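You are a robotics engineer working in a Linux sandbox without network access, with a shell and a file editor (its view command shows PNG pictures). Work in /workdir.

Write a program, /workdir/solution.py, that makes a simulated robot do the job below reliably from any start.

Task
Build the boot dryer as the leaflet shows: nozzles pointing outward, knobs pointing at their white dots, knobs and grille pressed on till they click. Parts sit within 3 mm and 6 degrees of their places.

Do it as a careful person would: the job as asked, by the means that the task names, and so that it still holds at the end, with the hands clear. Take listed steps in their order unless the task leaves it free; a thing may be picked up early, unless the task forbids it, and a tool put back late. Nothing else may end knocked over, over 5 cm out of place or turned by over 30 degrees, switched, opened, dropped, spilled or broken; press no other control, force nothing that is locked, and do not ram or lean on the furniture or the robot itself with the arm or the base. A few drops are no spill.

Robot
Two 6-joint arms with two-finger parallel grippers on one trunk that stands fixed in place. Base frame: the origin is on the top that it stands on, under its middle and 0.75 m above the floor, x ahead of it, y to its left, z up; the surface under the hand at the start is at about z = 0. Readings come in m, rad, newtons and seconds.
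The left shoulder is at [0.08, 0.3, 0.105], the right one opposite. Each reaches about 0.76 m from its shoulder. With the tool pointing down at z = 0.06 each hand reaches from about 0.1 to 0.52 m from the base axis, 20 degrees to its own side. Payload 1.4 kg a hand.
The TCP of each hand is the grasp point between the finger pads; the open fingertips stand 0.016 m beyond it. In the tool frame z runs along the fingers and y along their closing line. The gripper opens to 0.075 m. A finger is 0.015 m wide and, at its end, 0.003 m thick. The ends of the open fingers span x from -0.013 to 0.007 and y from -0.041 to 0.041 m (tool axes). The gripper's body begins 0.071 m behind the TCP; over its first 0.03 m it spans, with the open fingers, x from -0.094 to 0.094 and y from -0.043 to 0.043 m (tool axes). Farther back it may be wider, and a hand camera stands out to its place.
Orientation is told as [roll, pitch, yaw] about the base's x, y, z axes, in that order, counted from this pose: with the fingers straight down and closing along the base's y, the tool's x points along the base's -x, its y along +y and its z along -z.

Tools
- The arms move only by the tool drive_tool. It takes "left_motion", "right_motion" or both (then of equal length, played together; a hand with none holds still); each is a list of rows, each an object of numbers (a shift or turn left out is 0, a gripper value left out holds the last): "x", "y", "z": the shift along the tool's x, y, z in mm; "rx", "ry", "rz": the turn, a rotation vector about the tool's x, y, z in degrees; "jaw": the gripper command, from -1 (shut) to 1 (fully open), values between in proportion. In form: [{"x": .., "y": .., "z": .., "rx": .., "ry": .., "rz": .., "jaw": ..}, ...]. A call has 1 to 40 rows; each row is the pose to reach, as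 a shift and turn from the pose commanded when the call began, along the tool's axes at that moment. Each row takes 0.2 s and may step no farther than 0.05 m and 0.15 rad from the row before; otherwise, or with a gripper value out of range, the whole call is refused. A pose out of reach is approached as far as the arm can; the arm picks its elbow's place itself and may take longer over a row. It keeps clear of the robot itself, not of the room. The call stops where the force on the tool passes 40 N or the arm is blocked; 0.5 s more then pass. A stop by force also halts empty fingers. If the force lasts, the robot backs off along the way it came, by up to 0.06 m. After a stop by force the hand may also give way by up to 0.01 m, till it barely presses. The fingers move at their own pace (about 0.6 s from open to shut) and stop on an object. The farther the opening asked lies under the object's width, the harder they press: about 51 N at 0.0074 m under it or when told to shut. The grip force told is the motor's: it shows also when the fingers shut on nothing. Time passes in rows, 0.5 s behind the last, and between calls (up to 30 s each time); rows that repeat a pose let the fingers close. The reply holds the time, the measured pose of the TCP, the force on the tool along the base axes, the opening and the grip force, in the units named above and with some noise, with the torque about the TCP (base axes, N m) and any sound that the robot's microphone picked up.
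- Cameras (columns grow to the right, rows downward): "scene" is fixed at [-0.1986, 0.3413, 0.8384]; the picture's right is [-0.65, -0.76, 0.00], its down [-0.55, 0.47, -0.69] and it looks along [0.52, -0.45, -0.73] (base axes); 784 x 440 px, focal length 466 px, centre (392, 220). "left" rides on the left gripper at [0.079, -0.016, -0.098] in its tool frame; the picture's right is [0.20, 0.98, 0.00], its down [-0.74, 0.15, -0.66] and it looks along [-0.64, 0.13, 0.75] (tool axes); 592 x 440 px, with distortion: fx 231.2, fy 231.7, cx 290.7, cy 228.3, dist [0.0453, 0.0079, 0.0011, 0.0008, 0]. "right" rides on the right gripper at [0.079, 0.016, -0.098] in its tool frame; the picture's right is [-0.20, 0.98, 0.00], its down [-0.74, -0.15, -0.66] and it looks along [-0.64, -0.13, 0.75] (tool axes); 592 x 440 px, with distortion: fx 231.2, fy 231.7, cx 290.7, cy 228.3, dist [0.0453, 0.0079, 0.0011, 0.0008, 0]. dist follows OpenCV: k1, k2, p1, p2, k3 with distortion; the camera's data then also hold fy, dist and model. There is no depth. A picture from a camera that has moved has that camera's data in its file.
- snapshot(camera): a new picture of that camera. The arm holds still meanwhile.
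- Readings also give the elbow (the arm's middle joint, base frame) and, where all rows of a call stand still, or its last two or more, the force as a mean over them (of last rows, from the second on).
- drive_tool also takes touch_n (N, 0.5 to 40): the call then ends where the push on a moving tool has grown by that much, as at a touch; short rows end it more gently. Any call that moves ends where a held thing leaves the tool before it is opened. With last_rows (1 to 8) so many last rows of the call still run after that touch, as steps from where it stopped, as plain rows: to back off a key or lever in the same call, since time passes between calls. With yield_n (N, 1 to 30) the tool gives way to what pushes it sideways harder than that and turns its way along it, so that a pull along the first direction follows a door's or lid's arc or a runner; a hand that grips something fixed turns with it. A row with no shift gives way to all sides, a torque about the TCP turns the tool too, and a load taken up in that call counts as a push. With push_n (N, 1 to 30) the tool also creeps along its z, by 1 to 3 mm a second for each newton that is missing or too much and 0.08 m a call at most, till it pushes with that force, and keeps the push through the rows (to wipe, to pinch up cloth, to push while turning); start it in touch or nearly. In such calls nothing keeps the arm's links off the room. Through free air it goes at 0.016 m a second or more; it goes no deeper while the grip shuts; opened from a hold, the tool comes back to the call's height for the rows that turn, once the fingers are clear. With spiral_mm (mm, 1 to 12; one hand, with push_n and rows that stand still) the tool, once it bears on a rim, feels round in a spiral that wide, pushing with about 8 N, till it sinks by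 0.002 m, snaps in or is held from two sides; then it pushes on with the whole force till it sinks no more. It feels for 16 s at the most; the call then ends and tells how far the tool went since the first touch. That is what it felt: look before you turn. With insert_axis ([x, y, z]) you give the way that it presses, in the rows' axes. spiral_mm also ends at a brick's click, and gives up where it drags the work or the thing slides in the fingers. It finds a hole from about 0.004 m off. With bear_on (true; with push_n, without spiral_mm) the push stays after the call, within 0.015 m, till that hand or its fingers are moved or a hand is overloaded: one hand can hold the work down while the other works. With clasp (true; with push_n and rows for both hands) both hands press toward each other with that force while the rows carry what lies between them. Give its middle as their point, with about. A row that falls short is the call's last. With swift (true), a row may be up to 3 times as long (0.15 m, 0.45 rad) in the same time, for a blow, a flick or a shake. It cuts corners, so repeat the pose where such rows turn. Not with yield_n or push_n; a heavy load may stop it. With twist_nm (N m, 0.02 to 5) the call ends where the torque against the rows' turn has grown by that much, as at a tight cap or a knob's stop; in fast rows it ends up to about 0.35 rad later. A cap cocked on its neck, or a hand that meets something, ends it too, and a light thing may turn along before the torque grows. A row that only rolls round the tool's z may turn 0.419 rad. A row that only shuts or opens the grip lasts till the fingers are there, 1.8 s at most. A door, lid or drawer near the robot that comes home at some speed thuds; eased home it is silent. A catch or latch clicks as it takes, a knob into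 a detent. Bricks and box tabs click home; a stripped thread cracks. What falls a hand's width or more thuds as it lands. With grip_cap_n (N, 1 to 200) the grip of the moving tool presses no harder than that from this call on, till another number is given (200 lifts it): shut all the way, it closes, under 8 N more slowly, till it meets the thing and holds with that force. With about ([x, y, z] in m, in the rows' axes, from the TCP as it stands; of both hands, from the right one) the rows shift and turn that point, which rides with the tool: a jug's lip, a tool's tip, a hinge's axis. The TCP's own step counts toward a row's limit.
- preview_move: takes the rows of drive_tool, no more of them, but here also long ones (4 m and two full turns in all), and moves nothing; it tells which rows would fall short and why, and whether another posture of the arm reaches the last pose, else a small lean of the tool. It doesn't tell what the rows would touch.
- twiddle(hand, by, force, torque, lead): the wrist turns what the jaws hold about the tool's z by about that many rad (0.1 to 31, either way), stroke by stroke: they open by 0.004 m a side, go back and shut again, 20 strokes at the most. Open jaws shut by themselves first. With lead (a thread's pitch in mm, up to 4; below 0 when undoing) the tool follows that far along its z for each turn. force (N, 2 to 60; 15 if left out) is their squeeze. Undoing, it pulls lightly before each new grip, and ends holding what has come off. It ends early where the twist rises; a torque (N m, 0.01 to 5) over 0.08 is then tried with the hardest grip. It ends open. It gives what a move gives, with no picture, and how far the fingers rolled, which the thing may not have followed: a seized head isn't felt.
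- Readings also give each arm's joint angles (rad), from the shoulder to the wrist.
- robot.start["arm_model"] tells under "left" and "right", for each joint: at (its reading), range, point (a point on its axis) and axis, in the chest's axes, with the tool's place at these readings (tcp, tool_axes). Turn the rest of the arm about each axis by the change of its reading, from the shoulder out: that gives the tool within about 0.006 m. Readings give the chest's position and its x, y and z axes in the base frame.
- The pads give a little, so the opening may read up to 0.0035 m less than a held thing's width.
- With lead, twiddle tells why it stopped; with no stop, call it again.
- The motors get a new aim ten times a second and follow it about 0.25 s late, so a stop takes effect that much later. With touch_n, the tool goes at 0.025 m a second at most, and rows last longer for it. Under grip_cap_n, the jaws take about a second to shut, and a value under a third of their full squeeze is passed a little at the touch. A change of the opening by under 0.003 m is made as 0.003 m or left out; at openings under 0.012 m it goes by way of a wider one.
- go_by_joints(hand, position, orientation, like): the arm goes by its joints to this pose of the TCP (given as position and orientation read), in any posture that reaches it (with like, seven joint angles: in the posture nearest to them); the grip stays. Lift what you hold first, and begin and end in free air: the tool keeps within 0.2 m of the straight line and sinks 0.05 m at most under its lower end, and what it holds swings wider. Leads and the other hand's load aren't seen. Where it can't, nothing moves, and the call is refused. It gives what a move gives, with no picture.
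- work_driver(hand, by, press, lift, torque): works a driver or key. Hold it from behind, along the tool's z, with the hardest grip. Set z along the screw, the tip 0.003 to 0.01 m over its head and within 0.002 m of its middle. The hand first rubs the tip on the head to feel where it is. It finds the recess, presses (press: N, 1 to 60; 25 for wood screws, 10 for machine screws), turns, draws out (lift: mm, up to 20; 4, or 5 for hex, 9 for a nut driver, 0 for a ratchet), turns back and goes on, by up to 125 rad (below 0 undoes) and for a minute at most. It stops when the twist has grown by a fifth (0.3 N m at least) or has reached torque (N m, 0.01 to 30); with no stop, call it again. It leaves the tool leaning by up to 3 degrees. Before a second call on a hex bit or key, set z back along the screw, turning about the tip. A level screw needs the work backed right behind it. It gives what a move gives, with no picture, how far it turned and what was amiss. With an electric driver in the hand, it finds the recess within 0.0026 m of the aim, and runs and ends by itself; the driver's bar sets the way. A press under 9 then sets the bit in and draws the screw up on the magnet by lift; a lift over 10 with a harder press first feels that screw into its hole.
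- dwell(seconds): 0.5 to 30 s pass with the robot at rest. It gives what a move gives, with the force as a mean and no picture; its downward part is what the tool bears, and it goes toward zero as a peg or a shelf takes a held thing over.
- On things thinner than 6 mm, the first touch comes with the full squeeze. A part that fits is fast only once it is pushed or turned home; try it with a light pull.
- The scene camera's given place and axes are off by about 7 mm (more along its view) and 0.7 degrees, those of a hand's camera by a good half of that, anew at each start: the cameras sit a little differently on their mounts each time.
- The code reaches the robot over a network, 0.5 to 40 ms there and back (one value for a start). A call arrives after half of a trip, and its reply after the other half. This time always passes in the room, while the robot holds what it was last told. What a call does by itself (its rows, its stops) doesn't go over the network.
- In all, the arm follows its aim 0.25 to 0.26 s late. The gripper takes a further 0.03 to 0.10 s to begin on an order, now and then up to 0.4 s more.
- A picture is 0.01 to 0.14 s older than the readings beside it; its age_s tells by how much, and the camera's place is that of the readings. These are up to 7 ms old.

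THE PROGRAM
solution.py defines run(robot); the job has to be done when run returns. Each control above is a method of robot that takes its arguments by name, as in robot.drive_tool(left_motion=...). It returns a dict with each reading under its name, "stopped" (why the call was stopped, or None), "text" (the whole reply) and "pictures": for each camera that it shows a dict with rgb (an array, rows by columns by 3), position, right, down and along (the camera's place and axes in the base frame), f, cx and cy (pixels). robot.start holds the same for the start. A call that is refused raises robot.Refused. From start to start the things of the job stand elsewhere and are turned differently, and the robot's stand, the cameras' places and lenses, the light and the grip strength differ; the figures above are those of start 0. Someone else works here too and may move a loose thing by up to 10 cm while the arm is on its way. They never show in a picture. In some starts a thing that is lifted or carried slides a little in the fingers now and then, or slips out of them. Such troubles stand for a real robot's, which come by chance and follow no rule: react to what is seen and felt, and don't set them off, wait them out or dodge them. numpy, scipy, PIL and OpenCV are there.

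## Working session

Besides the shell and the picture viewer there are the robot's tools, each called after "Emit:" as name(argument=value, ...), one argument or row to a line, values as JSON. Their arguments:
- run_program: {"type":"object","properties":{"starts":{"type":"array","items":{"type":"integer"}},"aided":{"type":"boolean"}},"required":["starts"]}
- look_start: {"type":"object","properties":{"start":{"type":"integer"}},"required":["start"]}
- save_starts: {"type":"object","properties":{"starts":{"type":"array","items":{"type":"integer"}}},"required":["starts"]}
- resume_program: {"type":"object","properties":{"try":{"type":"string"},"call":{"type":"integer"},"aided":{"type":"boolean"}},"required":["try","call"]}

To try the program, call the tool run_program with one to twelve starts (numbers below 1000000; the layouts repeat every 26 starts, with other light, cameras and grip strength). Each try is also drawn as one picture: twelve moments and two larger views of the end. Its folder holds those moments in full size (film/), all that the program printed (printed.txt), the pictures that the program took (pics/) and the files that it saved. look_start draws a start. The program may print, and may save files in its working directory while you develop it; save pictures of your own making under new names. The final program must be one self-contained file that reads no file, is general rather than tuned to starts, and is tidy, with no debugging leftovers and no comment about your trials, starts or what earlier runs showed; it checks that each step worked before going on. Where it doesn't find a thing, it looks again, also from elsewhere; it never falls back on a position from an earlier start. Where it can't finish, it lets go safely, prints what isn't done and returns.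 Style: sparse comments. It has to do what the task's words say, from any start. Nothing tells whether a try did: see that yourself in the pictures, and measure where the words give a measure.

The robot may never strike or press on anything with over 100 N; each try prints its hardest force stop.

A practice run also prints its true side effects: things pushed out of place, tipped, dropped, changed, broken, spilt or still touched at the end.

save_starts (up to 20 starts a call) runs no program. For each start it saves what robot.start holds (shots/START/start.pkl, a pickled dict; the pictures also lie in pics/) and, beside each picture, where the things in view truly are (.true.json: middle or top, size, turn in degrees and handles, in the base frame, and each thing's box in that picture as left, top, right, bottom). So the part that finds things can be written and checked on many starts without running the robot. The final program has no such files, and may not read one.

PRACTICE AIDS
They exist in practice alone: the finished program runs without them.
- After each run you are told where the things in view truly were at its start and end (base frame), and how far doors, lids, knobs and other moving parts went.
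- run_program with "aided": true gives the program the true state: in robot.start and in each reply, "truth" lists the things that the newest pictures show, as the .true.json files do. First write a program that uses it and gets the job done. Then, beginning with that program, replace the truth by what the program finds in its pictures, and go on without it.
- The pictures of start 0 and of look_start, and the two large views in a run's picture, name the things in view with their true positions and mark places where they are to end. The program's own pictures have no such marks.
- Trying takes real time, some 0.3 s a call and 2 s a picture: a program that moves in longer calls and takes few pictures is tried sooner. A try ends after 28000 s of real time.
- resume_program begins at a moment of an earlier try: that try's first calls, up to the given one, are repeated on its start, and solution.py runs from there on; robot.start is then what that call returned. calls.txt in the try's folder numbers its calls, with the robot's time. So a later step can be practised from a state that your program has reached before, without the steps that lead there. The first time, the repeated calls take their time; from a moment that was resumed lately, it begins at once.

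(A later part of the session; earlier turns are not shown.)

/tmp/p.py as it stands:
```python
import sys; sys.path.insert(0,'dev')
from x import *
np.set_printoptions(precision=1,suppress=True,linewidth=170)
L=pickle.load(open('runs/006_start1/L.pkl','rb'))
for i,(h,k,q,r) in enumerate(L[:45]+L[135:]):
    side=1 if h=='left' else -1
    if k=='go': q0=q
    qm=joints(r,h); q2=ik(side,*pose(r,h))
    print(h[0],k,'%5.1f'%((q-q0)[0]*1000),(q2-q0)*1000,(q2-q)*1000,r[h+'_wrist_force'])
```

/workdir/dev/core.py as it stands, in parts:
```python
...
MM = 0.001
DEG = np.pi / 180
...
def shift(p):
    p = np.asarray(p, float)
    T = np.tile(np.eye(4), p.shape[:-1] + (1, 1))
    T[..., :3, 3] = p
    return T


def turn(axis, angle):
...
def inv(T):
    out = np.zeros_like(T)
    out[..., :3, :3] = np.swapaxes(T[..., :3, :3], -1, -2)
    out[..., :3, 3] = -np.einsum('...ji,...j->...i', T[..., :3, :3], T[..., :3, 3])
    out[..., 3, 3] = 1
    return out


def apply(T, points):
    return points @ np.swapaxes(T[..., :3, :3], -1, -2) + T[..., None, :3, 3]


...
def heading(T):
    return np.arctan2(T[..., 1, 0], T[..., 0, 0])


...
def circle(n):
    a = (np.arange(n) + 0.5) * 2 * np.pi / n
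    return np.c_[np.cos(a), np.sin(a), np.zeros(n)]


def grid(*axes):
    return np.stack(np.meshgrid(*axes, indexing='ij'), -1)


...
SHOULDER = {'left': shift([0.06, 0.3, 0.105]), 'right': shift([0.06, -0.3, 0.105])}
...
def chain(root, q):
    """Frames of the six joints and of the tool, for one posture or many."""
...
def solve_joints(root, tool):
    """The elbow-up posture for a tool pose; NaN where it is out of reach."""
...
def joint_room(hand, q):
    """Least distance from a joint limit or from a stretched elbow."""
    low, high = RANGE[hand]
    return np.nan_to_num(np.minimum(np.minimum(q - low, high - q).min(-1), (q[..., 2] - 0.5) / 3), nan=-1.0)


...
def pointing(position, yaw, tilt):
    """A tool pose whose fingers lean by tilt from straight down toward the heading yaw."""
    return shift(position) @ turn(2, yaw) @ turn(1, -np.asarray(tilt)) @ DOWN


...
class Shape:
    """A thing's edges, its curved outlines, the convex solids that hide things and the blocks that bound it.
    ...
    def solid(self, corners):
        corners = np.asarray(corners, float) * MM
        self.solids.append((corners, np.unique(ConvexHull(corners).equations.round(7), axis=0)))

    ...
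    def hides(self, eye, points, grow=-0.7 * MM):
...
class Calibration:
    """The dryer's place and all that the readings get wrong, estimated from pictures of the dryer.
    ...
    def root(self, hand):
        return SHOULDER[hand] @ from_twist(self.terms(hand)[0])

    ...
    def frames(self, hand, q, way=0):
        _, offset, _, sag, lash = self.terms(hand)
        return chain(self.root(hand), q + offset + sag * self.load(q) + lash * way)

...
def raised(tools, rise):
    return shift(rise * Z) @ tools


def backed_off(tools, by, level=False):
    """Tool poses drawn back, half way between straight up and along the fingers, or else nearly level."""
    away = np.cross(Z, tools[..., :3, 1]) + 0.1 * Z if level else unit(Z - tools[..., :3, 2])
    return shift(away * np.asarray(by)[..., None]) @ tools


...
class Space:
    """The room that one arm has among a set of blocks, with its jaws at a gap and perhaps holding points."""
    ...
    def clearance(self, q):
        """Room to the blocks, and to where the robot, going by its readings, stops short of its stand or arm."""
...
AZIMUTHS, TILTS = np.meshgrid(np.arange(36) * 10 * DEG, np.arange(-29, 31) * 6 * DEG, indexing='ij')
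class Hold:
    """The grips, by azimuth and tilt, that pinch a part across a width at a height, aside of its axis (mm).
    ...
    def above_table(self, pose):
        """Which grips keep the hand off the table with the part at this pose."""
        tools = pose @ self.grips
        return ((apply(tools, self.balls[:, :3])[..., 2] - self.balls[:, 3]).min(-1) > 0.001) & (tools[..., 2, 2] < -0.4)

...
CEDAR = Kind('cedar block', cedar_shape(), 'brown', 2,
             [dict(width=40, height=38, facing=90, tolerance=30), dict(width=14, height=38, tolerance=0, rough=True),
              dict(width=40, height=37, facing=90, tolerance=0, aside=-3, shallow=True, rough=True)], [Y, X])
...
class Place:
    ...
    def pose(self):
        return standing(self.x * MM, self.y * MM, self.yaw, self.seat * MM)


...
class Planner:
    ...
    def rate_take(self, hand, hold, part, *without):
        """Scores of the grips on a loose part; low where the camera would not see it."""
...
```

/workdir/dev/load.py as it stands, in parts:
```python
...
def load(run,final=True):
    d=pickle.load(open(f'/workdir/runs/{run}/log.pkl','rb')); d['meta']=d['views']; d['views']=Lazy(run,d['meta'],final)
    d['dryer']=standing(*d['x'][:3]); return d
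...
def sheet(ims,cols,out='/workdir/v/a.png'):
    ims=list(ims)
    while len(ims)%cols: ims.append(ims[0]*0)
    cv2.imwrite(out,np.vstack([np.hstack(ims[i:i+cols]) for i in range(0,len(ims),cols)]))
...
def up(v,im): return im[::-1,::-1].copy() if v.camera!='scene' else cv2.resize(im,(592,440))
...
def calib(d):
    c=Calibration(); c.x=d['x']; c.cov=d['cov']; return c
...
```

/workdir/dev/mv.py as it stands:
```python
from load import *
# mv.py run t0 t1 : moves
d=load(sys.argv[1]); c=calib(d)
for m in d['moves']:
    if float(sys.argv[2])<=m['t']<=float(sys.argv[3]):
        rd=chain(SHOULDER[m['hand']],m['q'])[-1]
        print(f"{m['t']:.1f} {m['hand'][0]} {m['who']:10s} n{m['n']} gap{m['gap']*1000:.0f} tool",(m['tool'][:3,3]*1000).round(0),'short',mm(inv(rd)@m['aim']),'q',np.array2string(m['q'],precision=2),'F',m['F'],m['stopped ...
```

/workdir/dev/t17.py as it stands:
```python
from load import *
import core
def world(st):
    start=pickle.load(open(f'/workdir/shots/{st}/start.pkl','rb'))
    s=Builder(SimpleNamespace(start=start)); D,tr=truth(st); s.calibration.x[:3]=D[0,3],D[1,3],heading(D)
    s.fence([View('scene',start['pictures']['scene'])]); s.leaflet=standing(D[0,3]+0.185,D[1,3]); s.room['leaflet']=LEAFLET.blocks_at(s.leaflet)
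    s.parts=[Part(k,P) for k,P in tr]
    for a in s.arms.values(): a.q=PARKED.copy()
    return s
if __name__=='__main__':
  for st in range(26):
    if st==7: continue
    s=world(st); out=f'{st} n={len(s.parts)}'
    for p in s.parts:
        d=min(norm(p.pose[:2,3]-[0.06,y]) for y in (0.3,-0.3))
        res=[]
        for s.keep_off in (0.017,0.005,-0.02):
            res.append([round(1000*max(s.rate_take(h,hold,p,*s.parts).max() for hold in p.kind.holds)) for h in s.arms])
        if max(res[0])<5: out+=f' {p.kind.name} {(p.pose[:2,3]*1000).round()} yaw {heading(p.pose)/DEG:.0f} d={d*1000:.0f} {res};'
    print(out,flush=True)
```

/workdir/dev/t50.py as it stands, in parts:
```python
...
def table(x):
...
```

View /workdir/v/a.png

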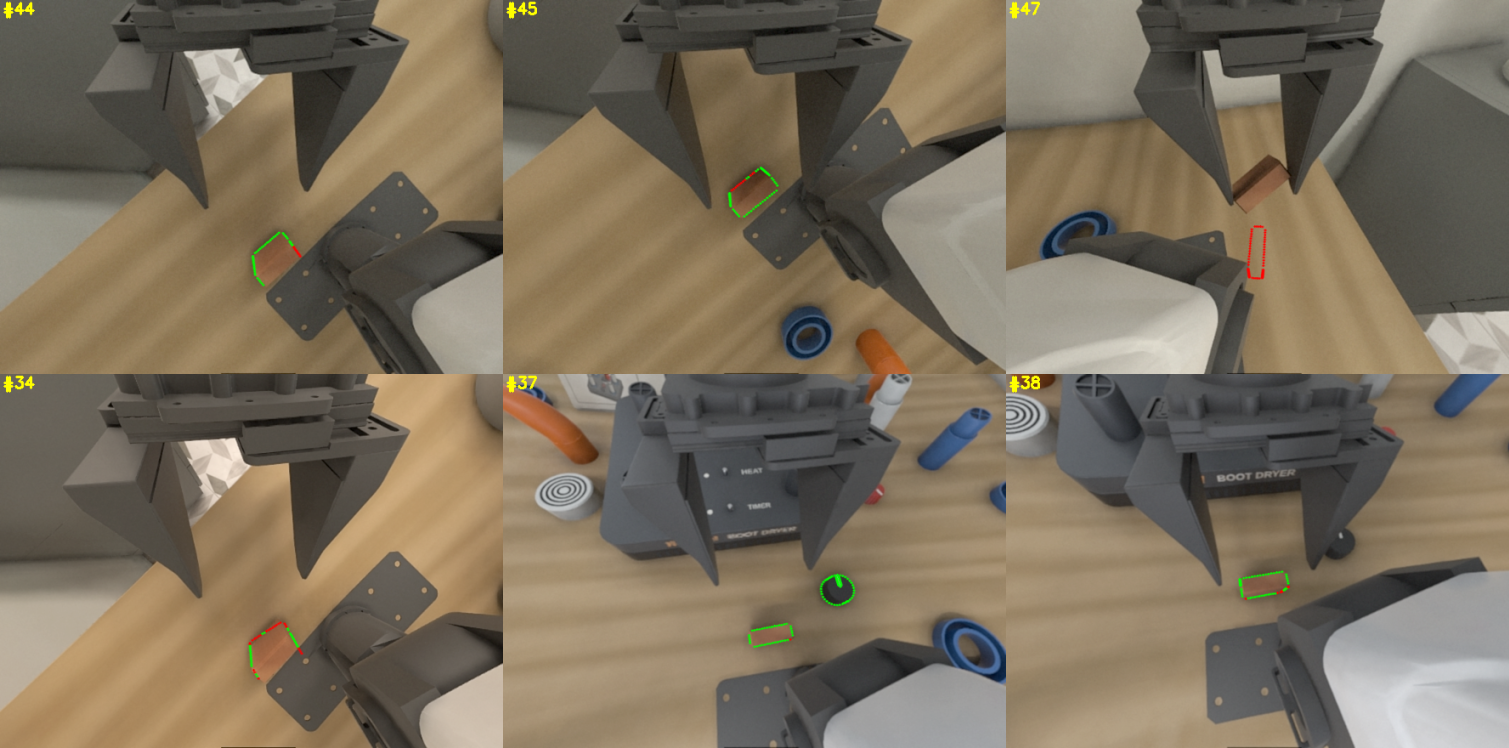

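```bash
cd /workdir/dev; cat > guard.py <<'EOF'
import t50
from load import *
XG=np.load('/workdir/dev/guard_x.npy')
def guard(hand,poses,gap):
    n=len(poses); t50.B=[None]*n; t50.side=np.full(n,-1 if hand=='left' else 1); t50.gap=np.full(n,gap*1000)
    F=np.stack(chain(SHOULDER[hand],solve_joints(SHOULDER[hand],poses)),1); F[...,:3,3]*=1000; t50.F=F
    r=np.tile(SHOULDER[hand],(n,1,1)); r[:,:3,3]*=1000; t50.root=r
    t=t50.table(XG); keys=list(t); d=np.array(list(t.values())); return d.min(0),[keys[i] for i in d.argmin(0)]
EOF
cat > t57.py <<'EOF'
from guard import *
from t17 import world
print({k:round(v,3 if k in('sx','sy') else 1) for k,v in zip(t50.names,XG.tolist())})
t=t50.table(XG); d=np.array(list(t.values())).min(0); print(np.percentile(d[t50.kind==1],[1,5,25,50,75,95,99]))
for st in (11,0):
    s=world(st); p=[p for p in s.parts if p.kind is CEDAR][0]; print(st,p.pose[:2,3],heading(p.pose)/DEG)
    for hand in s.arms:
      for hold in CEDAR.holds[:2]+[Hold(CEDAR.shape,14,38,0,0,aside=0,shallow=True)]:
        tools=p.pose@hold.grips; q=solve_joints(SHOULDER[hand],tools); ok=hold.allowed&hold.above_table(p.pose)&(joint_room(hand,q)>0.03)
        if not ok.any(): continue
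        g,why=guard(hand,tools[ok],hold.opening); s.keep_off=0.0; mine=s.rate_take(hand,hold,p)[ok]; sp=Space(s.calibration,hand,[],hold.opening,keep_off=0).clearance(q[ok])
        for i in np.argsort(-g)[:7]: print(hand,hold.width,AZIMUTHS[ok][i]/DEG,round(TILTS[ok][i]/DEG),'guard %.1f'%g[i],why[i],'own %.1f rate %.1f'%(sp[i]*1000,mine[i]*1000),np.array2string(q[ok][i],precision=2))
EOF
python3 t57.py
```

```text
{'m': -16.8, 'px0': -100.4, 'px1': -8.8, 'py': 43.8, 'pz0': -80.0, 'pz1': -62.2, 'pc': -6.6, 'cx': 83.8, 'cy': 18.3, 'cz': -111.4, 'chx': 13.0, 'chy': 11.2, 'chz': 15.8, 'mr': 36.3, 'mz': -132.8, 'wr': 43.5, 'w3': 43.7, 'post_x': 56.2, 'post_r': 59.6, 'post_top': 70.0, 'pl0': 7.0, 'pl1': 112.0, 'ply': 119.6, 'plz': 75.8, 'l0': -40.0, 'l1': 72.4, 'ly0': -50.7, 'ly1': 43.9, 'lz0': -54.2, 'lz1': 36.8, 'ur': 65.3, 'uy': 0.2, 'ux': -7.9, 'foot_r': 66.6, 'foot_z': 66.2, 'foot_x': -1.6, 'foot_y': 0.6, 'ox': 20.6, 'oy': -2.5, 'sx': -0.387, 'sy': 0.01, 'pr': 33.0, 'fw': 2.9, 'ftip': 15.4, 'fx': 8.0, 'fr': -82.0, 'fy': 31.0}
[-8.9 -5.3 -1.8  0.1  2.   6.   9.8]
11 [-0.  -0.4] 88.0
left 0.014 180.0 48 guard 146.4 ('foot', 'cam') own -26.4 rate -59.7 [-1.68  1.09  0.67  0.54 -0.06 -0.05]
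left 0.014 180.0 54 guard 128.5 ('pole', 'w7') own -24.4 rate -61.4 [-1.68  0.96  0.99  0.25 -0.06 -0.05]
left 0.014 180.0 48 guard 143.4 ('foot', 'cam') own -25.7 rate -57.0 [-1.68  1.07  0.71  0.52 -0.06 -0.05]
left 0.014 180.0 54 guard 125.7 ('pole', 'w7') own -23.2 rate -58.2 [-1.68  0.95  1.02  0.24 -0.06 -0.05]
left 0.014 180.0 60 guard 106.3 ('pole', 'w7') own -20.4 rate -38.7 [-1.69  0.88  1.22 -0.   -0.07 -0.04]
right 0.04 110.0 12 guard -6.1 ('upper', 'cam') own -10.3 rate -10.3 [-2.45 -0.82  2.61  1.15  0.08  0.37]
right 0.04 110.0 6 guard -6.7 ('upper', 'cam') own -4.6 rate -4.6 [-2.51 -0.69  2.57  1.15  0.03  0.31]
right 0.04 100.0 12 guard -10.9 ('upper', 'finger') own 2.9 rate 2.9 [-2.46 -0.81  2.61  1.17  0.11  0.53]
right 0.04 110.0 18 guard -11.0 ('upper', 'finger') own -7.6 rate -7.6 [-2.36 -0.95  2.64  1.16  0.14  0.45]
right 0.04 119.99999999999999 30 guard -14.1 ('upper', 'cam') own -15.5 rate -15.5 [-2.15 -1.23  2.7   1.21  0.24  0.45]
right 0.04 119.99999999999999 36 guard -14.1 ('upper', 'palm') own -21.0 rate -21.0 [-1.83 -1.32  2.72  1.29  0.45  0.72]
right 0.04 110.0 36 guard -15.3 ('upper', 'finger') own -24.6 rate -24.6 [-1.64 -1.18  2.71  1.35  0.58  1.11]
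right 0.014 180.0 -54 guard -2.8 ('plate', 'finger') own 6.2 rate -6.7 [-1.88  0.45  2.24  1.38  0.22 -0.16]
right 0.014 180.0 -48 guard -3.6 ('upper', 'cam') own 8.5 rate -21.2 [-1.89  0.34  2.28  1.34  0.21 -0.19]
right 0.014 180.0 -42 guard -7.1 ('upper', 'cam') own 11.3 rate -7.4 [-1.9   0.23  2.31  1.31  0.2  -0.22]
right 0.014 180.0 0 guard -9.1 ('upper', 'finger') own 5.5 rate 5.5 [-2.16 -0.59  2.55  1.18 -0.   -0.55]
right 0.014 180.0 -36 guard -10.5 ('upper', 'cam') own 13.3 rate -1.8 [-1.92  0.11  2.35  1.28  0.18 -0.26]
right 0.014 180.0 -6 guard -11.3 ('upper', 'cam') own 11.9 rate 11.9 [-2.09 -0.47  2.52  1.19  0.05 -0.48]
right 0.014 180.0 -12 guard -12.8 ('upper', 'cam') own 16.0 rate 10.6 [-2.04 -0.35  2.49  1.2   0.09 -0.42]
right 0.014 180.0 -48 guard -2.7 ('plate', 'finger') own 7.6 rate -23.3 [-1.89  0.34  2.26  1.36  0.21 -0.19]
right 0.014 180.0 -54 guard -2.7 ('plate', 'finger') own 5.7 rate -10.0 [-1.88  0.45  2.23  1.39  0.22 -0.16]
right 0.014 180.0 -42 guard -5.5 ('upper', 'cam') own 10.0 rate -9.1 [-1.9   0.23  2.3   1.33  0.19 -0.22]
right 0.014 180.0 0 guard -8.6 ('upper', 'finger') own 9.1 rate 9.1 [-2.16 -0.59  2.54  1.2  -0.   -0.55]
right 0.014 180.0 -36 guard -8.8 ('upper', 'cam') own 12.9 rate -1.6 [-1.91  0.11  2.33  1.3   0.18 -0.25]
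right 0.014 180.0 -6 guard -10.4 ('upper', 'cam') own 15.7 rate 14.6 [-2.09 -0.48  2.51  1.2   0.05 -0.48]
right 0.014 180.0 -30 guard -11.7 ('upper', 'cam') own 14.2 rate 0.4 [-1.93 -0.    2.37  1.27  0.16 -0.29]
0 [ 0.1 -0.3] 92.0
left 0.04 300.0 -54 guard 165.1 ('upper', 'w7') own 20.1 rate -33.4 [-1.15  1.09  0.91  0.95  0.93 -1.8 ]
left 0.04 300.0 -48 guard 164.6 ('upper', 'w7') own 20.1 rate -24.0 [-1.17  1.09  0.85  1.04  0.82 -1.8 ]
left 0.04 300.0 -42 guard 164.1 ('upper', 'w7') own 20.2 rate -1000.0 [-1.18  1.1   0.77  1.12  0.72 -1.8 ]
left 0.04 119.99999999999999 54 guard 163.6 ('upper', 'w7') own 21.5 rate -1000.0 [-1.25  1.06  0.7   1.07  0.91  1.18]
left 0.04 300.0 -36 guard 163.4 ('upper', 'w7') own 20.3 rate -1000.0 [-1.21  1.12  0.66  1.22  0.61 -1.81]
left 0.04 250.00000000000003 54 guard 152.5 ('pole', 'w7') own -38.9 rate -1000.0 [-1.65  1.06  0.7   1.07 -0.9  -1.18]
left 0.04 239.99999999999997 42 guard 142.0 ('foot', 'cam') own -30.9 rate -1000.0 [-1.58  0.98  0.78  0.99 -0.64 -0.96]
left 0.014 180.0 30 guard 100.1 ('foot', 'cam') own -13.5 rate -15.9 [-1.44  0.89  0.9   0.83  0.05  0.08]
left 0.014 180.0 36 guard 91.9 ('foot', 'cam') own -9.4 rate -9.4 [-1.44  0.77  1.17  0.58  0.06  0.08]
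left 0.014 180.0 42 guard 87.9 ('foot', 'cam') own -4.3 rate -4.3 [-1.43  0.68  1.37  0.36  0.07  0.08]
left 0.014 180.0 48 guard 86.5 ('foot', 'cam') own 1.5 rate 1.5 [-1.43  0.61  1.54  0.15  0.08  0.07]
left 0.014 180.0 54 guard 86.4 ('foot', 'cam') own 7.7 rate 7.7 [-1.43  0.56  1.69 -0.05  0.09  0.07]
left 0.014 180.0 30 guard 99.9 ('foot', 'cam') own -12.6 rate -18.7 [-1.44  0.88  0.91  0.83  0.05  0.08]
left 0.014 180.0 36 guard 90.7 ('foot', 'cam') own -8.0 rate -8.0 [-1.44  0.75  1.18  0.59  0.06  0.08]
left 0.014 180.0 42 guard 85.8 ('foot', 'cam') own -2.4 rate -2.4 [-1.43  0.66  1.38  0.37  0.07  0.08]
left 0.014 180.0 48 guard 84.2 ('foot', 'cam') own 3.8 rate 3.8 [-1.43  0.59  1.56  0.16  0.08  0.07]
left 0.014 180.0 54 guard 84.0 ('foot', 'cam') own 10.3 rate 10.3 [-1.42  0.55  1.7  -0.05  0.09  0.07]
left 0.014 180.0 60 guard 84.0 ('foot', 'cam') own 12.0 rate 8.9 [-1.42  0.52  1.83 -0.26  0.1   0.06]
right 0.04 260.0 -54 guard 14.1 ('post', 'finger') own 8.2 rate -35.7 [ 0.08  0.44  2.25  1.38 -0.17  0.13]
right 0.04 260.0 -48 guard 13.8 ('upper', 'cam') own 8.2 rate -26.1 [ 0.08  0.34  2.28  1.35 -0.16  0.15]
right 0.04 260.0 -42 guard 13.0 ('upper', 'cam') own 8.3 rate -13.3 [ 0.09  0.23  2.32  1.32 -0.15  0.17]
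right 0.04 270.0 -54 guard 12.2 ('upper', 'cam') own 14.0 rate -35.0 [ 0.2   0.46  2.22  1.4  -0.13  0.1 ]
right 0.04 260.0 -36 guard 10.9 ('link', 'finger') own 8.5 rate -0.6 [ 0.11  0.11  2.35  1.29 -0.14  0.2 ]
right 0.04 270.0 -48 guard 10.4 ('upper', 'cam') own 14.0 rate -23.4 [ 0.2   0.35  2.26  1.36 -0.12  0.11]
right 0.04 280.0 -54 guard 9.8 ('upper', 'cam') own 12.6 rate -35.7 [ 0.32  0.47  2.2   1.41 -0.09  0.06]
right 0.014 0.0 -18 guard -7.7 ('upper', 'finger') own 9.7 rate 9.7 [ 1.12 -0.31  2.51  1.23  0.14 -0.46]
right 0.014 0.0 -54 guard -10.4 ('upper', 'cam') own 6.1 rate -9.3 [ 1.28  0.39  2.33  1.34  0.27 -0.2 ]
right 0.014 0.0 -24 guard -10.6 ('upper', 'cam') own 9.6 rate 5.9 [ 1.17 -0.19  2.48  1.24  0.17 -0.41]
right 0.014 0.0 -48 guard -12.9 ('upper', 'cam') own 9.0 rate -7.2 [ 1.26  0.28  2.36  1.31  0.25 -0.23]
right 0.014 0.0 -30 guard -13.6 ('upper', 'cam') own 9.4 rate 2.1 [ 1.2  -0.07  2.45  1.25  0.2  -0.36]
right 0.014 0.0 -12 guard -14.3 ('upper', 'finger') own 8.1 rate 8.1 [ 1.07 -0.43  2.54  1.22  0.11 -0.53]
right 0.014 0.0 -42 guard -14.5 ('upper', 'cam') own 9.1 rate -4.7 [ 1.25  0.16  2.39  1.29  0.24 -0.27]
right 0.014 0.0 -18 guard -7.0 ('upper', 'finger') own 10.4 rate 10.0 [ 1.13 -0.32  2.5   1.24  0.14 -0.46]
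right 0.014 0.0 -54 guard -8.7 ('upper', 'cam') own 4.9 rate -8.2 [ 1.28  0.39  2.31  1.35  0.26 -0.2 ]
right 0.014 0.0 -24 guard -10.1 ('upper', 'cam') own 10.5 rate 5.6 [ 1.17 -0.2   2.47  1.25  0.17 -0.4 ]
right 0.014 0.0 -48 guard -11.3 ('upper', 'cam') own 7.7 rate -6.9 [ 1.27  0.28  2.34  1.33  0.25 -0.23]
right 0.014 0.0 -30 guard -12.8 ('upper', 'cam') own 10.5 rate 1.6 [ 1.2  -0.07  2.44  1.27  0.2  -0.35]
right 0.014 0.0 -12 guard -13.0 ('upper', 'finger') own 8.7 rate 8.7 [ 1.07 -0.44  2.52  1.24  0.11 -0.53]
right 0.014 0.0 -42 guard -13.1 ('upper', 'cam') own 9.9 rate -4.6 [ 1.25  0.16  2.38  1.3   0.23 -0.27]
```

```bash
cd /workdir/dev; cat > t58.py <<'EOF'
from guard import *
from t17 import world
s=world(11); p=[p for p in s.parts if p.kind is CEDAR][0]; print(p.pose[:2,3]*1000)
for gap,off,side in itertools.product((0.04,0.03),(0,-13),(0,-15,15)):
    tilts=np.arange(-60,1,6)
    T=p.pose@shift([off*MM,0,0.039])@turn(0,side*DEG)@pointing(np.zeros((len(tilts),3)),np.pi+0*tilts,tilts*DEG)@shift(-0.011*Z)
    out=[]
    for tools in (T,T@shift(-0.02*Z),T@shift(-0.04*Z),backed_off(T,0.04),raised(T,0.02)):
        q=solve_joints(SHOULDER['right'],tools); g,why=guard('right',tools,gap); out.append(np.where(joint_room('right',q)>0.02,g,-99))
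    print(gap,off,side); print(np.array(out).round().astype(int))
EOF
python3 t58.py
```

```text
[  -6. -358.]
0.04 0 0
[[ -3  -3  -3  -6  -9 -12 -14 -14 -12 -10  -9]
 [  3   3   3   2  -1  -4  -6  -7  -7  -5  -6]
 [-99 -99   3   7   7   4   1   0   0   3  -2]
 [-99 -99 -99   5   3   1   0  -1   0   2  -2]
 [ -3  -3  -3  -4  -6  -7  -8  -8  -6  -5  -6]]
0.04 0 -15
[[ -6  -5  -4  -3  -2  -1   0   1   2   4   0]
 [-99   4   4   3   3   7   8   9   9   9   5]
 [-99 -99 -99 -99  16  17  19  20  20  15  10]
 [-99 -99 -99 -99 -99  18  17  15  13  10   7]
 [-99  -3   1   4   4   4   4   4   4   4   2]]
0.04 0 15
[[ -7  -8  -8 -13 -18 -23 -30 -36 -41 -47 -44]
 [ -2  -2  -3  -4  -9 -14 -19 -26 -32 -36 -43]
 [-99 -99  -2  -1   0  -5 -11 -16 -21 -26 -31]
 [-99 -99 -99  -1  -5  -8 -12 -17 -22 -25 -31]
 [  1  -3  -7 -10 -14 -18 -23 -28 -32 -38 -41]]
0.04 -13 0
[[ -1   1   2   1  -2  -6  -9 -11 -12 -11 -11]
 [-99   3   3   3   3   2  -1  -4  -6  -5  -4]
 [-99 -99 -99   7  10  10   6   4   2   2   3]
 [-99 -99 -99  11   8   6   4   2   1   2   3]
 [-99   1   2   3   0  -2  -4  -6  -6  -5  -4]]
0.04 -13 -15
[[ -1   1   2   3   3   3   2   2   2   4   4]
 [-99 -99   7   7   8   8   9   9   9   9   9]
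 [-99 -99 -99 -99  16  17  19  20  21  21  20]
 [-99 -99 -99 -99 -99  21  21  21  21  21  17]
 [-99 -99   2   4   4   4   4   4   4   4   4]]
0.04 -13 15
[[ -7  -7  -7  -7 -10 -15 -21 -28 -34 -43 -46]
 [-99  -2  -3  -2  -1  -7 -12 -18 -25 -31 -38]
 [-99 -99 -99   0   2   2  -4  -9 -15 -21 -27]
 [-99 -99 -99   6   2  -2  -6 -11 -16 -21 -26]
 [-99   2   1  -3  -7 -11 -16 -21 -26 -32 -38]]
0.03 0 0
[[  2   1  -2  -6  -9 -12 -14 -14 -12 -10  -8]
 [  4   4   4   2  -1  -4  -6  -7  -7  -5  -4]
 [-99 -99   8   8   7   4   1   0   0   3   0]
 [-99 -99 -99   5   3   1   0  -1   0   3   0]
 [  2   1  -2  -4  -6  -7  -8  -8  -6  -5  -4]]
0.03 0 -15
[[ -1   0   1   2   3   4   5   6   6   7   3]
 [-99   4   5   6   8   9  10  14  14  13   8]
 [-99 -99 -99 -99  17  18  19  20  20  18  13]
 [-99 -99 -99 -99 -99  21  20  18  16  13   9]
 [-99   0   1   3   6   8   8   9   9   8   4]]
0.03 0 15
[[ -3  -3  -7 -13 -18 -23 -30 -36 -41 -47 -44]
 [  1   2   1  -4  -9 -14 -19 -26 -32 -36 -43]
 [-99 -99   3   2   0  -5 -11 -16 -21 -26 -31]
 [-99 -99 -99  -1  -5  -8 -12 -17 -22 -25 -31]
 [  1  -3  -7 -10 -14 -18 -23 -28 -32 -38 -41]]
0.03 -13 0
[[  2   2   2   1  -2  -6  -9 -11 -12 -11 -11]
 [-99   8   8   8   6   2  -1  -4  -6  -5  -4]
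 [-99 -99 -99   9  10  10   6   4   2   2   3]
 [-99 -99 -99  11   8   6   4   2   1   2   3]
 [-99   3   3   3   0  -2  -4  -6  -6  -5  -4]]
0.03 -13 -15
[[  0   1   2   2   3   4   5   6   7   8   8]
 [-99 -99  11  12  13  12  10  14  14  14  14]
 [-99 -99 -99 -99  17  19  19  20  21  21  21]
 [-99 -99 -99 -99 -99  21  21  21  21  21  20]
 [-99 -99   2   3   6   8   9   9   9   9   9]]
0.03 -13 15
[[ -2  -2  -3  -4 -10 -15 -21 -28 -34 -43 -46]
 [-99   3   2   2  -1  -7 -12 -18 -25 -31 -38]
 [-99 -99 -99   4   4   2  -4  -9 -15 -21 -27]
 [-99 -99 -99   6   2  -2  -6 -11 -16 -21 -26]
 [-99   4   1  -3  -7 -11 -16 -21 -26 -32 -38]]
```

```bash
cd /workdir/dev; cat > t59.py <<'EOF'
from guard import *
import core, collections
from scipy.optimize import least_squares
B=[b for b in pickle.load(open('guard_b.pkl','rb')) if b[3] not in('free','inside')]
c=Calibration(); rows=[]
for hand in SHOULDER:
  for gap in (0.02,0.045,0.075):
    T=np.array([b[2] for b in B if b[0]==hand and b[1]==gap]); g,why=guard(hand,T,gap); q=solve_joints(SHOULDER[hand],T)
    cl=Space(c,hand,[],gap,keep_off=0).clearance(q)*1000
    rows+=list(zip(why,cl,g))
G=collections.defaultdict(list)
for w,cl,g in rows: G[w].append(cl)
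for w,v in sorted(G.items()):
    if len(v)>4: print(w,len(v),np.percentile(v,[0,10,50,90,100]))
print(np.percentile([r[1] for r in rows],[1,10,50,90,99]))
EOF
python3 t59.py
```

```text
Traceback (most recent call last):
  File "/workdir/dev/t59.py", line 8, in <module>
    T=np.array([b[2] for b in B if b[0]==hand and b[1]==gap]); g,why=guard(hand,T,gap); q=solve_joints(SHOULDER[hand],T)
                                                                     ~~~~~^^^^^^^^^^^^
  File "/workdir/dev/guard.py", line 6, in guard
    F=np.stack(chain(SHOULDER[hand],solve_joints(SHOULDER[hand],poses)),1); F[...,:3,3]*=1000; t50.F=F
                                    ~~~~~~~~~~~~^^^^^^^^^^^^^^^^^^^^^^
  File "/workdir/dev/core.py", line 148, in solve_joints
    wrist = inv(root) @ tool @ inv(FLANGE)
            ~~~~~~~~~~^~~~~~
ValueError: matmul: Input operand 1 has a mismatch in its core dimension 0, with gufunc signature (n?,k),(k,m?)->(n?,m?) (size 0 is different from 4)
```

```bash
cd /workdir/dev; sed -i 's/for gap in (0.02,0.045,0.075):/for gap in sorted({b[1] for b in B if b[0]==hand}):/' t59.py; python3 t59.py
```

```text
('foot', 'cam') 11 [ 0.1  2.5  6.4 12.3 21.2]
('foot', 'finger') 82 [-2.6  5.7 15.4 20.2 26. ]
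('foot', 'palm') 12 [ 5.3 10.8 15.5 25.1 26. ]
('link', 'cam') 67 [-1.8  5.2 13.6 22.1 24.2]
('link', 'finger') 117 [-0.5 12.  17.2 23.7 26. ]
('link', 'palm') 21 [ 1.9  3.2 11.  19.2 19.3]
('plate', 'cam') 67 [ 1.2  5.1 12.3 20.5 26. ]
('plate', 'finger') 298 [-6.8 11.  17.3 22.9 26. ]
('plate', 'palm') 17 [ 9.5 12.  22.1 26.  26. ]
('pole', 'cam') 47 [-9.7 -2.5  3.1  8.1 13.6]
('pole', 'finger') 100 [-6.   4.4  9.8 20.9 26. ]
('pole', 'palm') 77 [-6.4  3.6 11.1 21.1 26. ]
('pole', 'w7') 10 [-7.1 -6.8 -6.2  2.5  2.5]
('pole', 'w8') 87 [-12.   -5.    2.8   7.4  10.6]
('upper', 'cam') 305 [-9.6  3.4 14.8 26.  26. ]
('upper', 'finger') 171 [-0.9 10.6 18.7 26.  26. ]
('upper', 'palm') 61 [-2.3  6.8 13.6 22.3 26. ]
[-6.4  3.4 15.  23.7 26. ]
```

```bash
cd /workdir/dev; cat > t60.py <<'EOF'
from load import *
def box(lo,hi): return list(itertools.product(*zip(lo,hi)))
B=Shape(); B.solid(box((-25,-93,-70),(25,93,-59))); B.solid(np.r_[circle(12)*32-62*Z,circle(12)*32])
L=Shape(); L.solid(box((-30,-42,-35),(52,42,30)))
U=Shape(); U.solid(box((-32,-36,-30),(32,36,150)))
ims=[]
for spec in sys.argv[1:]:
    r,ns=spec.split(':'); d=load(r,False); c=calib(d)
    for n in ns.split(','):
        v=d['views'][int(n)]; im=(255*(v.rgb[...,::-1]/255.)**0.6).astype('u1').copy(); fr=c.frames(v.camera,v.q)
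        for sh,T,col in ((B,c.root(v.camera),(0,255,0)),(L,fr[0],(0,0,255)),(U,fr[1],(255,255,0))):
            T=inv(v.pose)@T; back=inv(T); 
            g=grid(np.arange(592),np.arange(440)).reshape(-1,2).astype(float)
            xy=cv2.undistortPoints(g[:,None],np.array([[v.focal[0],0,v.centre[0]],[0,v.focal[1],v.centre[1]],[0,0,1]]),v.dist)[:,0]
            m=sh.hides(back[:3,3],apply(back,np.c_[xy,np.ones(len(xy))]),0.0).reshape(592,440).T.astype('u1')
            cv2.drawContours(im,cv2.findContours(m.copy(),cv2.RETR_LIST,cv2.CHAIN_APPROX_NONE)[0],-1,col,1)
        ims.append(up(v,im))
sheet(ims,3)
EOF
python3 t60.py 020_start63:34,44,45 020_start52:35,37,38
```

```text
(no output)
```

View /workdir/v/a.png

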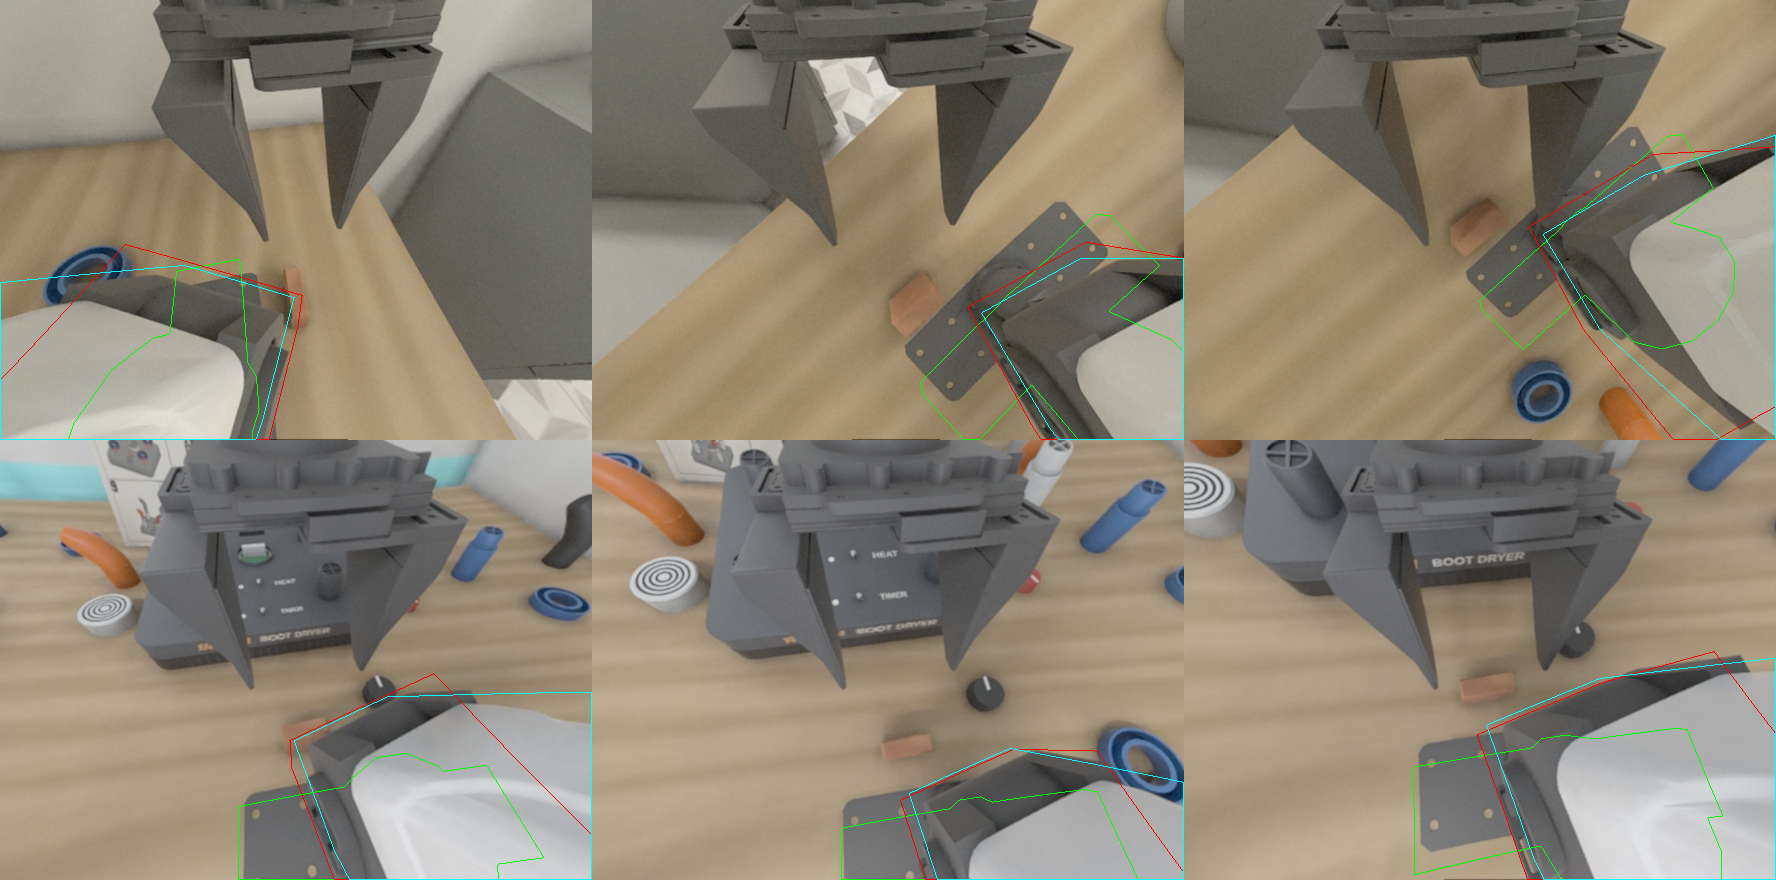

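```bash
cd /workdir/dev; cat t53.py | cut -c1-250; for r in 78 86 91; do echo == $r; grep -v "^    " ../runs/027_start$r/debug.txt | tail -12 | cut -c1-330; done
```

```text
from load import *
import time
def redo(r,views,parts,kind=None):
    s,d=offline(r,Builder); s.views=[d['views'][i] for i in views]
    s.parts=[]
    for name,P,placed in parts:
        part=Part(KINDS[name],P); s.parts.append(part)
        if placed:
            pl=min((p for st in s.steps for p in st if p.kind is part.kind),key=lambda p:norm((s.calibration.dryer@p.pose()-P)[:3,3])); part.place=pl; pl.part=part; pl.done=True
    n=len(s.parts); t=time.time(); s.detect(True)
    print(r,views,f'{time.time()-t:.0f}s missing',[k.name for k in s.missing()],[(p.kind.name,(p.pose[:3,3]*1000).round(),round(lean(p.pose)/DEG),p.place is not None) for p in s.parts[n:]])
    return [crop(v,p.kind.shape,inv(v.pose)@p.pose,240,f'{r[9:]} {v.n}',pad=1.5) for p in s.parts[n:] for v in sorted(s.views,key=lambda v:norm((v.pose-p.pose)[:3,3]))[:2]]
if __name__=='__main__':
    d=load('020_start54'); ims=redo('020_start54',[34,35],[p for p in d['parts'] if p[0]!='cedar block'])
    d=load('020_start67'); vs=[i for i,e in enumerate(d['meta']) if 1088<e['t']<=1096.5]
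    ims+=redo('020_start67',vs,[p for p in d['parts'] if not(p[0]=='shoe nozzle' and not p[2])])
    sheet(ims,4)
== 78
!! 2040:F  to set the boot nozzle down@put_down
!! 2046:GUARD put_away
!! 2048:lose boot nozzle in put_away
2059s detect: missing [] doubtful 17164 views [256, 257] [('boot nozzle', [479.0, 70.0, 18.0], 89)]
2059s CARRY boot nozzle left relay from [479.  70.] to [351. 150.] yaw 168 tilt 132 w 38 score 45 keep 17 wall 2462
!! 2077:replan boot nozzle
2077s CARRY boot nozzle left relay from [476.  73.] to [405. 157.] yaw 159 tilt 132 w 38 score 45 keep 17 wall 2484
!! 2105:F ot get round the boot nozzle@g
2105s CARRY boot nozzle left relay from [478.  71.] to [405. 147.] yaw 165 tilt -126 w 38 score 45 keep 17 wall 2512
2147s CARRY boot nozzle left place from [401. 150.] to [ 68. -85.] yaw -120 tilt 90 w 38 score 70 keep 17 wall 2550
!! 2215:off boot z-0 a-30
2215s CARRY boot nozzle right reseat from [ 430. -311.] to [ 68. -85.] yaw -90 tilt 72 w 38 score 230 keep 17 wall 2645
== 86
1808s CARRY boot nozzle right relay from [ 329. -722.] to [ 232. -606.] yaw 3 tilt -48 w 38 score 5 keep 17 wall 1995
!! 1826:F ot get round the boot nozzle@g
1826s CARRY boot nozzle right relay from [ 329. -722.] to [ 184. -662.] yaw -6 tilt -48 w 38 score 6 keep 17 wall 2012
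!! 1845:F ot get round the boot nozzle@g
1845s CARRY boot nozzle right relay from [ 328. -722.] to [ 119. -584.] yaw -12 tilt -48 w 38 score 5 keep 17 wall 2027
!! 1862:F ot get round the boot nozzle@g
1862s CARRY boot nozzle right relay from [ 328. -722.] to [ 275. -639.] yaw 12 tilt -48 w 38 score 5 keep 17 wall 2042
!! 1879:F ot get round the boot nozzle@g
1879s CARRY boot nozzle right relay from [ 328. -722.] to [ 232. -621.] yaw -1 tilt -48 w 38 score 5 keep 17 wall 2057
!! 1896:F ot get round the boot nozzle@g
1896s CARRY boot nozzle right relay from [ 328. -722.] to [ 302. -638.] yaw 22 tilt -48 w 38 score 5 keep 17 wall 2071
!! 1913:F ot get round the boot nozzle@g
== 91
754s CARRY air tube right place from [482. -76.] to [68. 85.] yaw 0 tilt 18 w 38 score 84 keep 17 wall 799
795s CARRY air tube right place from [ 387. -654.] to [-68. -85.] yaw 70 tilt 18 w 38 score 84 keep 17 wall 858
!! 819:DROP at [ 326. -346.  240.]
!! 820:lose air tube in feel
!! 820:F e slipped out of the fingers@go
828s detect: missing [] doubtful 12984 views [111, 112] [('air tube', [366.0, -361.0, 57.0], 118)]
828s CARRY air tube left place from [304. 205.] to [-68.  85.] yaw -60 tilt 24 w 38 score 83 keep 17 wall 908
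884s CARRY air tube right relay from [ 366. -361.] to [ 245. -416.] yaw -140 tilt 102 w 38 score 25 keep 17 wall 986
!! 900:unseen air tube in approach #119
!! 900:lose air tube in approach
!! 902:replan air tube
913s detect: missing [] doubtful 11141 views [121, 122] [('air tube', [376.0, -415.0, 23.0], 93)]
```

```bash
cd /workdir/dev; grep -v "^    " ../runs/027_start78/debug.txt | grep -A60 "CARRY boot" | head -50 | cut -c1-230; echo; grep -A22 "^1862s" ../runs/027_start86/debug.txt | cut -c1-200;  python3 mv.py 027_start86 1862 1880 | cut -c1-200
```

```text
1935s CARRY boot nozzle right place from [230. 114.] to [ 68. -85.] yaw -70 tilt 48 w 38 score 72 keep 17 wall 2325
!! 1966:DROP at [ 449. -109.  257.]
!! 1968:lose boot nozzle in feel
!! 1968:F e slipped out of the fingers@go
1983s detect: missing [] doubtful 14635 views [246, 247] [('boot nozzle', [475.0, 75.0, 19.0], 87)]
1983s CARRY boot nozzle left relay from [475.  75.] to [460. 144.] yaw 122 tilt -108 w 38 score 46 keep 17 wall 2388
!! 2031:F  to set the boot nozzle down@put_down
!! 2037:F  to set the boot nozzle down@put_down
!! 2039:F  to set the boot nozzle down@put_down
!! 2040:F  to set the boot nozzle down@put_down
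!! 2046:GUARD put_away
!! 2048:lose boot nozzle in put_away
2059s detect: missing [] doubtful 17164 views [256, 257] [('boot nozzle', [479.0, 70.0, 18.0], 89)]
2059s CARRY boot nozzle left relay from [479.  70.] to [351. 150.] yaw 168 tilt 132 w 38 score 45 keep 17 wall 2462
!! 2077:replan boot nozzle
2077s CARRY boot nozzle left relay from [476.  73.] to [405. 157.] yaw 159 tilt 132 w 38 score 45 keep 17 wall 2484
!! 2105:F ot get round the boot nozzle@g
2105s CARRY boot nozzle left relay from [478.  71.] to [405. 147.] yaw 165 tilt -126 w 38 score 45 keep 17 wall 2512
2147s CARRY boot nozzle left place from [401. 150.] to [ 68. -85.] yaw -120 tilt 90 w 38 score 70 keep 17 wall 2550
!! 2215:off boot z-0 a-30
2215s CARRY boot nozzle right reseat from [ 430. -311.] to [ 68. -85.] yaw -90 tilt 72 w 38 score 230 keep 17 wall 2645

1862s CARRY boot nozzle right relay from [ 328. -722.] to [ 275. -639.] yaw 12 tilt -48 w 38 score 5 keep 17 wall 2042
    measure 272 approach boot nozzle [-0.5  0.2 -0.9 -0.  -0.  -0.4] 0.57 67
    measure 273 approach boot nozzle [ 0.3 -0.3  0.8 -0.   0.   0.3] 0.46 53
      settle True [ 0.1  0.3 -1.7] [0.1 0.2 0.1]
      settle False [ -2.1  -1.1 -11.3] [ 0.4  0.2 -0.6]
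!! 1879:F ot get round the boot nozzle@g
1879s CARRY boot nozzle right relay from [ 328. -722.] to [ 232. -621.] yaw -1 tilt -48 w 38 score 5 keep 17 wall 2057
    measure 275 approach boot nozzle [-0.5  0.6 -0.3  0.  -0.  -0.7] 0.56 67
    measure 276 approach boot nozzle [ 0.7 -0.7  0.6 -0.   0.   0.6] 0.45 54
      settle True [ 1.   0.7 -0.9] [ 0.1  0.3 -0.1]
      settle False [ -2.9  -1.1 -11.3] [ 0.5  0.3 -0.6]
!! 1896:F ot get round the boot nozzle@g
1896s CARRY boot nozzle right relay from [ 328. -722.] to [ 302. -638.] yaw 22 tilt -48 w 38 score 5 keep 17 wall 2071
    measure 278 approach boot nozzle [-0.6  0.4 -0.6 -0.  -0.  -0.2] 0.57 66
    measure 279 approach boot nozzle [ 0.7 -0.6  0.4 -0.   0.   0.4] 0.46 52
      settle True [-0.  -0.6 -0.5] [-0.2  0.2 -0.1]
      settle False [ -4.7  -1.8 -11.2] [ 0.6  0.2 -1. ]
!! 1913:F ot get round the boot nozzle@g
1862.5 r command    n12 gap64 tool [ 342. -692.   77.] short [ 13.7  -3.7 -13.4   1.1   1.2   1.9] q [-0.64  0.64  1.52  0.77  0.84 -1.81] F [-0.1, 0.1, -0.8] 
1866.5 r command    n3 gap64 tool [ 354. -673.  126.] short [ 8.7  0.3 -5.9  0.3  1.1  1. ] q [-0.59  0.6   1.39  0.99  0.84 -1.72] F [-0.2, -0.6, -0.7] 
1869.8 r command    n12 gap64 tool [ 338. -702.   62.] short [-10.3   2.7  10.6  -0.8  -0.4  -1.3] q [-0.67  0.67  1.55  0.68  0.84 -1.82] F [0.0, 0.0, 1.9] 
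1871.4 r command    n4 gap64 tool [ 334. -710.   44.] short [-10.5   2.    8.4  -0.4  -0.9  -1. ] q [-0.69  0.7   1.58  0.6   0.84 -1.86] F [0.7, 0.8, 1.1] 
1872.3 r command    n2 gap64 tool [ 334. -710.   41.] short [-11.8   2.4   9.4  -0.5  -1.   -1.1] q [-0.69  0.71  1.58  0.59  0.84 -1.86] F [0.3, 0.5, 1.0] 
1873.6 r command    n4 gap64 tool [ 333. -715.   37.] short [-15.    4.5  15.4  -0.8  -1.   -0.7] q [-0.7   0.71  1.59  0.55  0.83 -1.89] F [1.2, 2.2, 3.7] 
1874.5 r command    n2 gap64 tool [ 333. -715.   35.] short [-20.4   7.5  22.6  -1.1  -1.2   0.9] q [-0.7   0.71  1.59  0.54  0.83 -1.89] F [2.5, 2.6, 11.8] 
1875.5 r command    n2 gap64 tool [ 333. -715.   35.] short [-20.2  10.2  24.8  -1.4  -1.4   1.6] q [-0.7   0.72  1.59  0.55  0.83 -1.89] F [2.4, 2.8, 10.9] 
1876.4 r command    n2 gap64 tool [ 333. -715.   35.] short [-21.9  11.6  25.3  -1.5  -1.6   1.5] q [-0.7   0.72  1.59  0.55  0.83 -1.89] F [3.6, 2.8, 12.7] 
1879.3 r command    n12 gap64 tool [ 343. -693.   76.] short [ 15.   -2.9 -13.1   1.3   1.3   2. ] q [-0.64  0.65  1.51  0.78  0.84 -1.81] F [0.0, 0.0, -2.4] 
```

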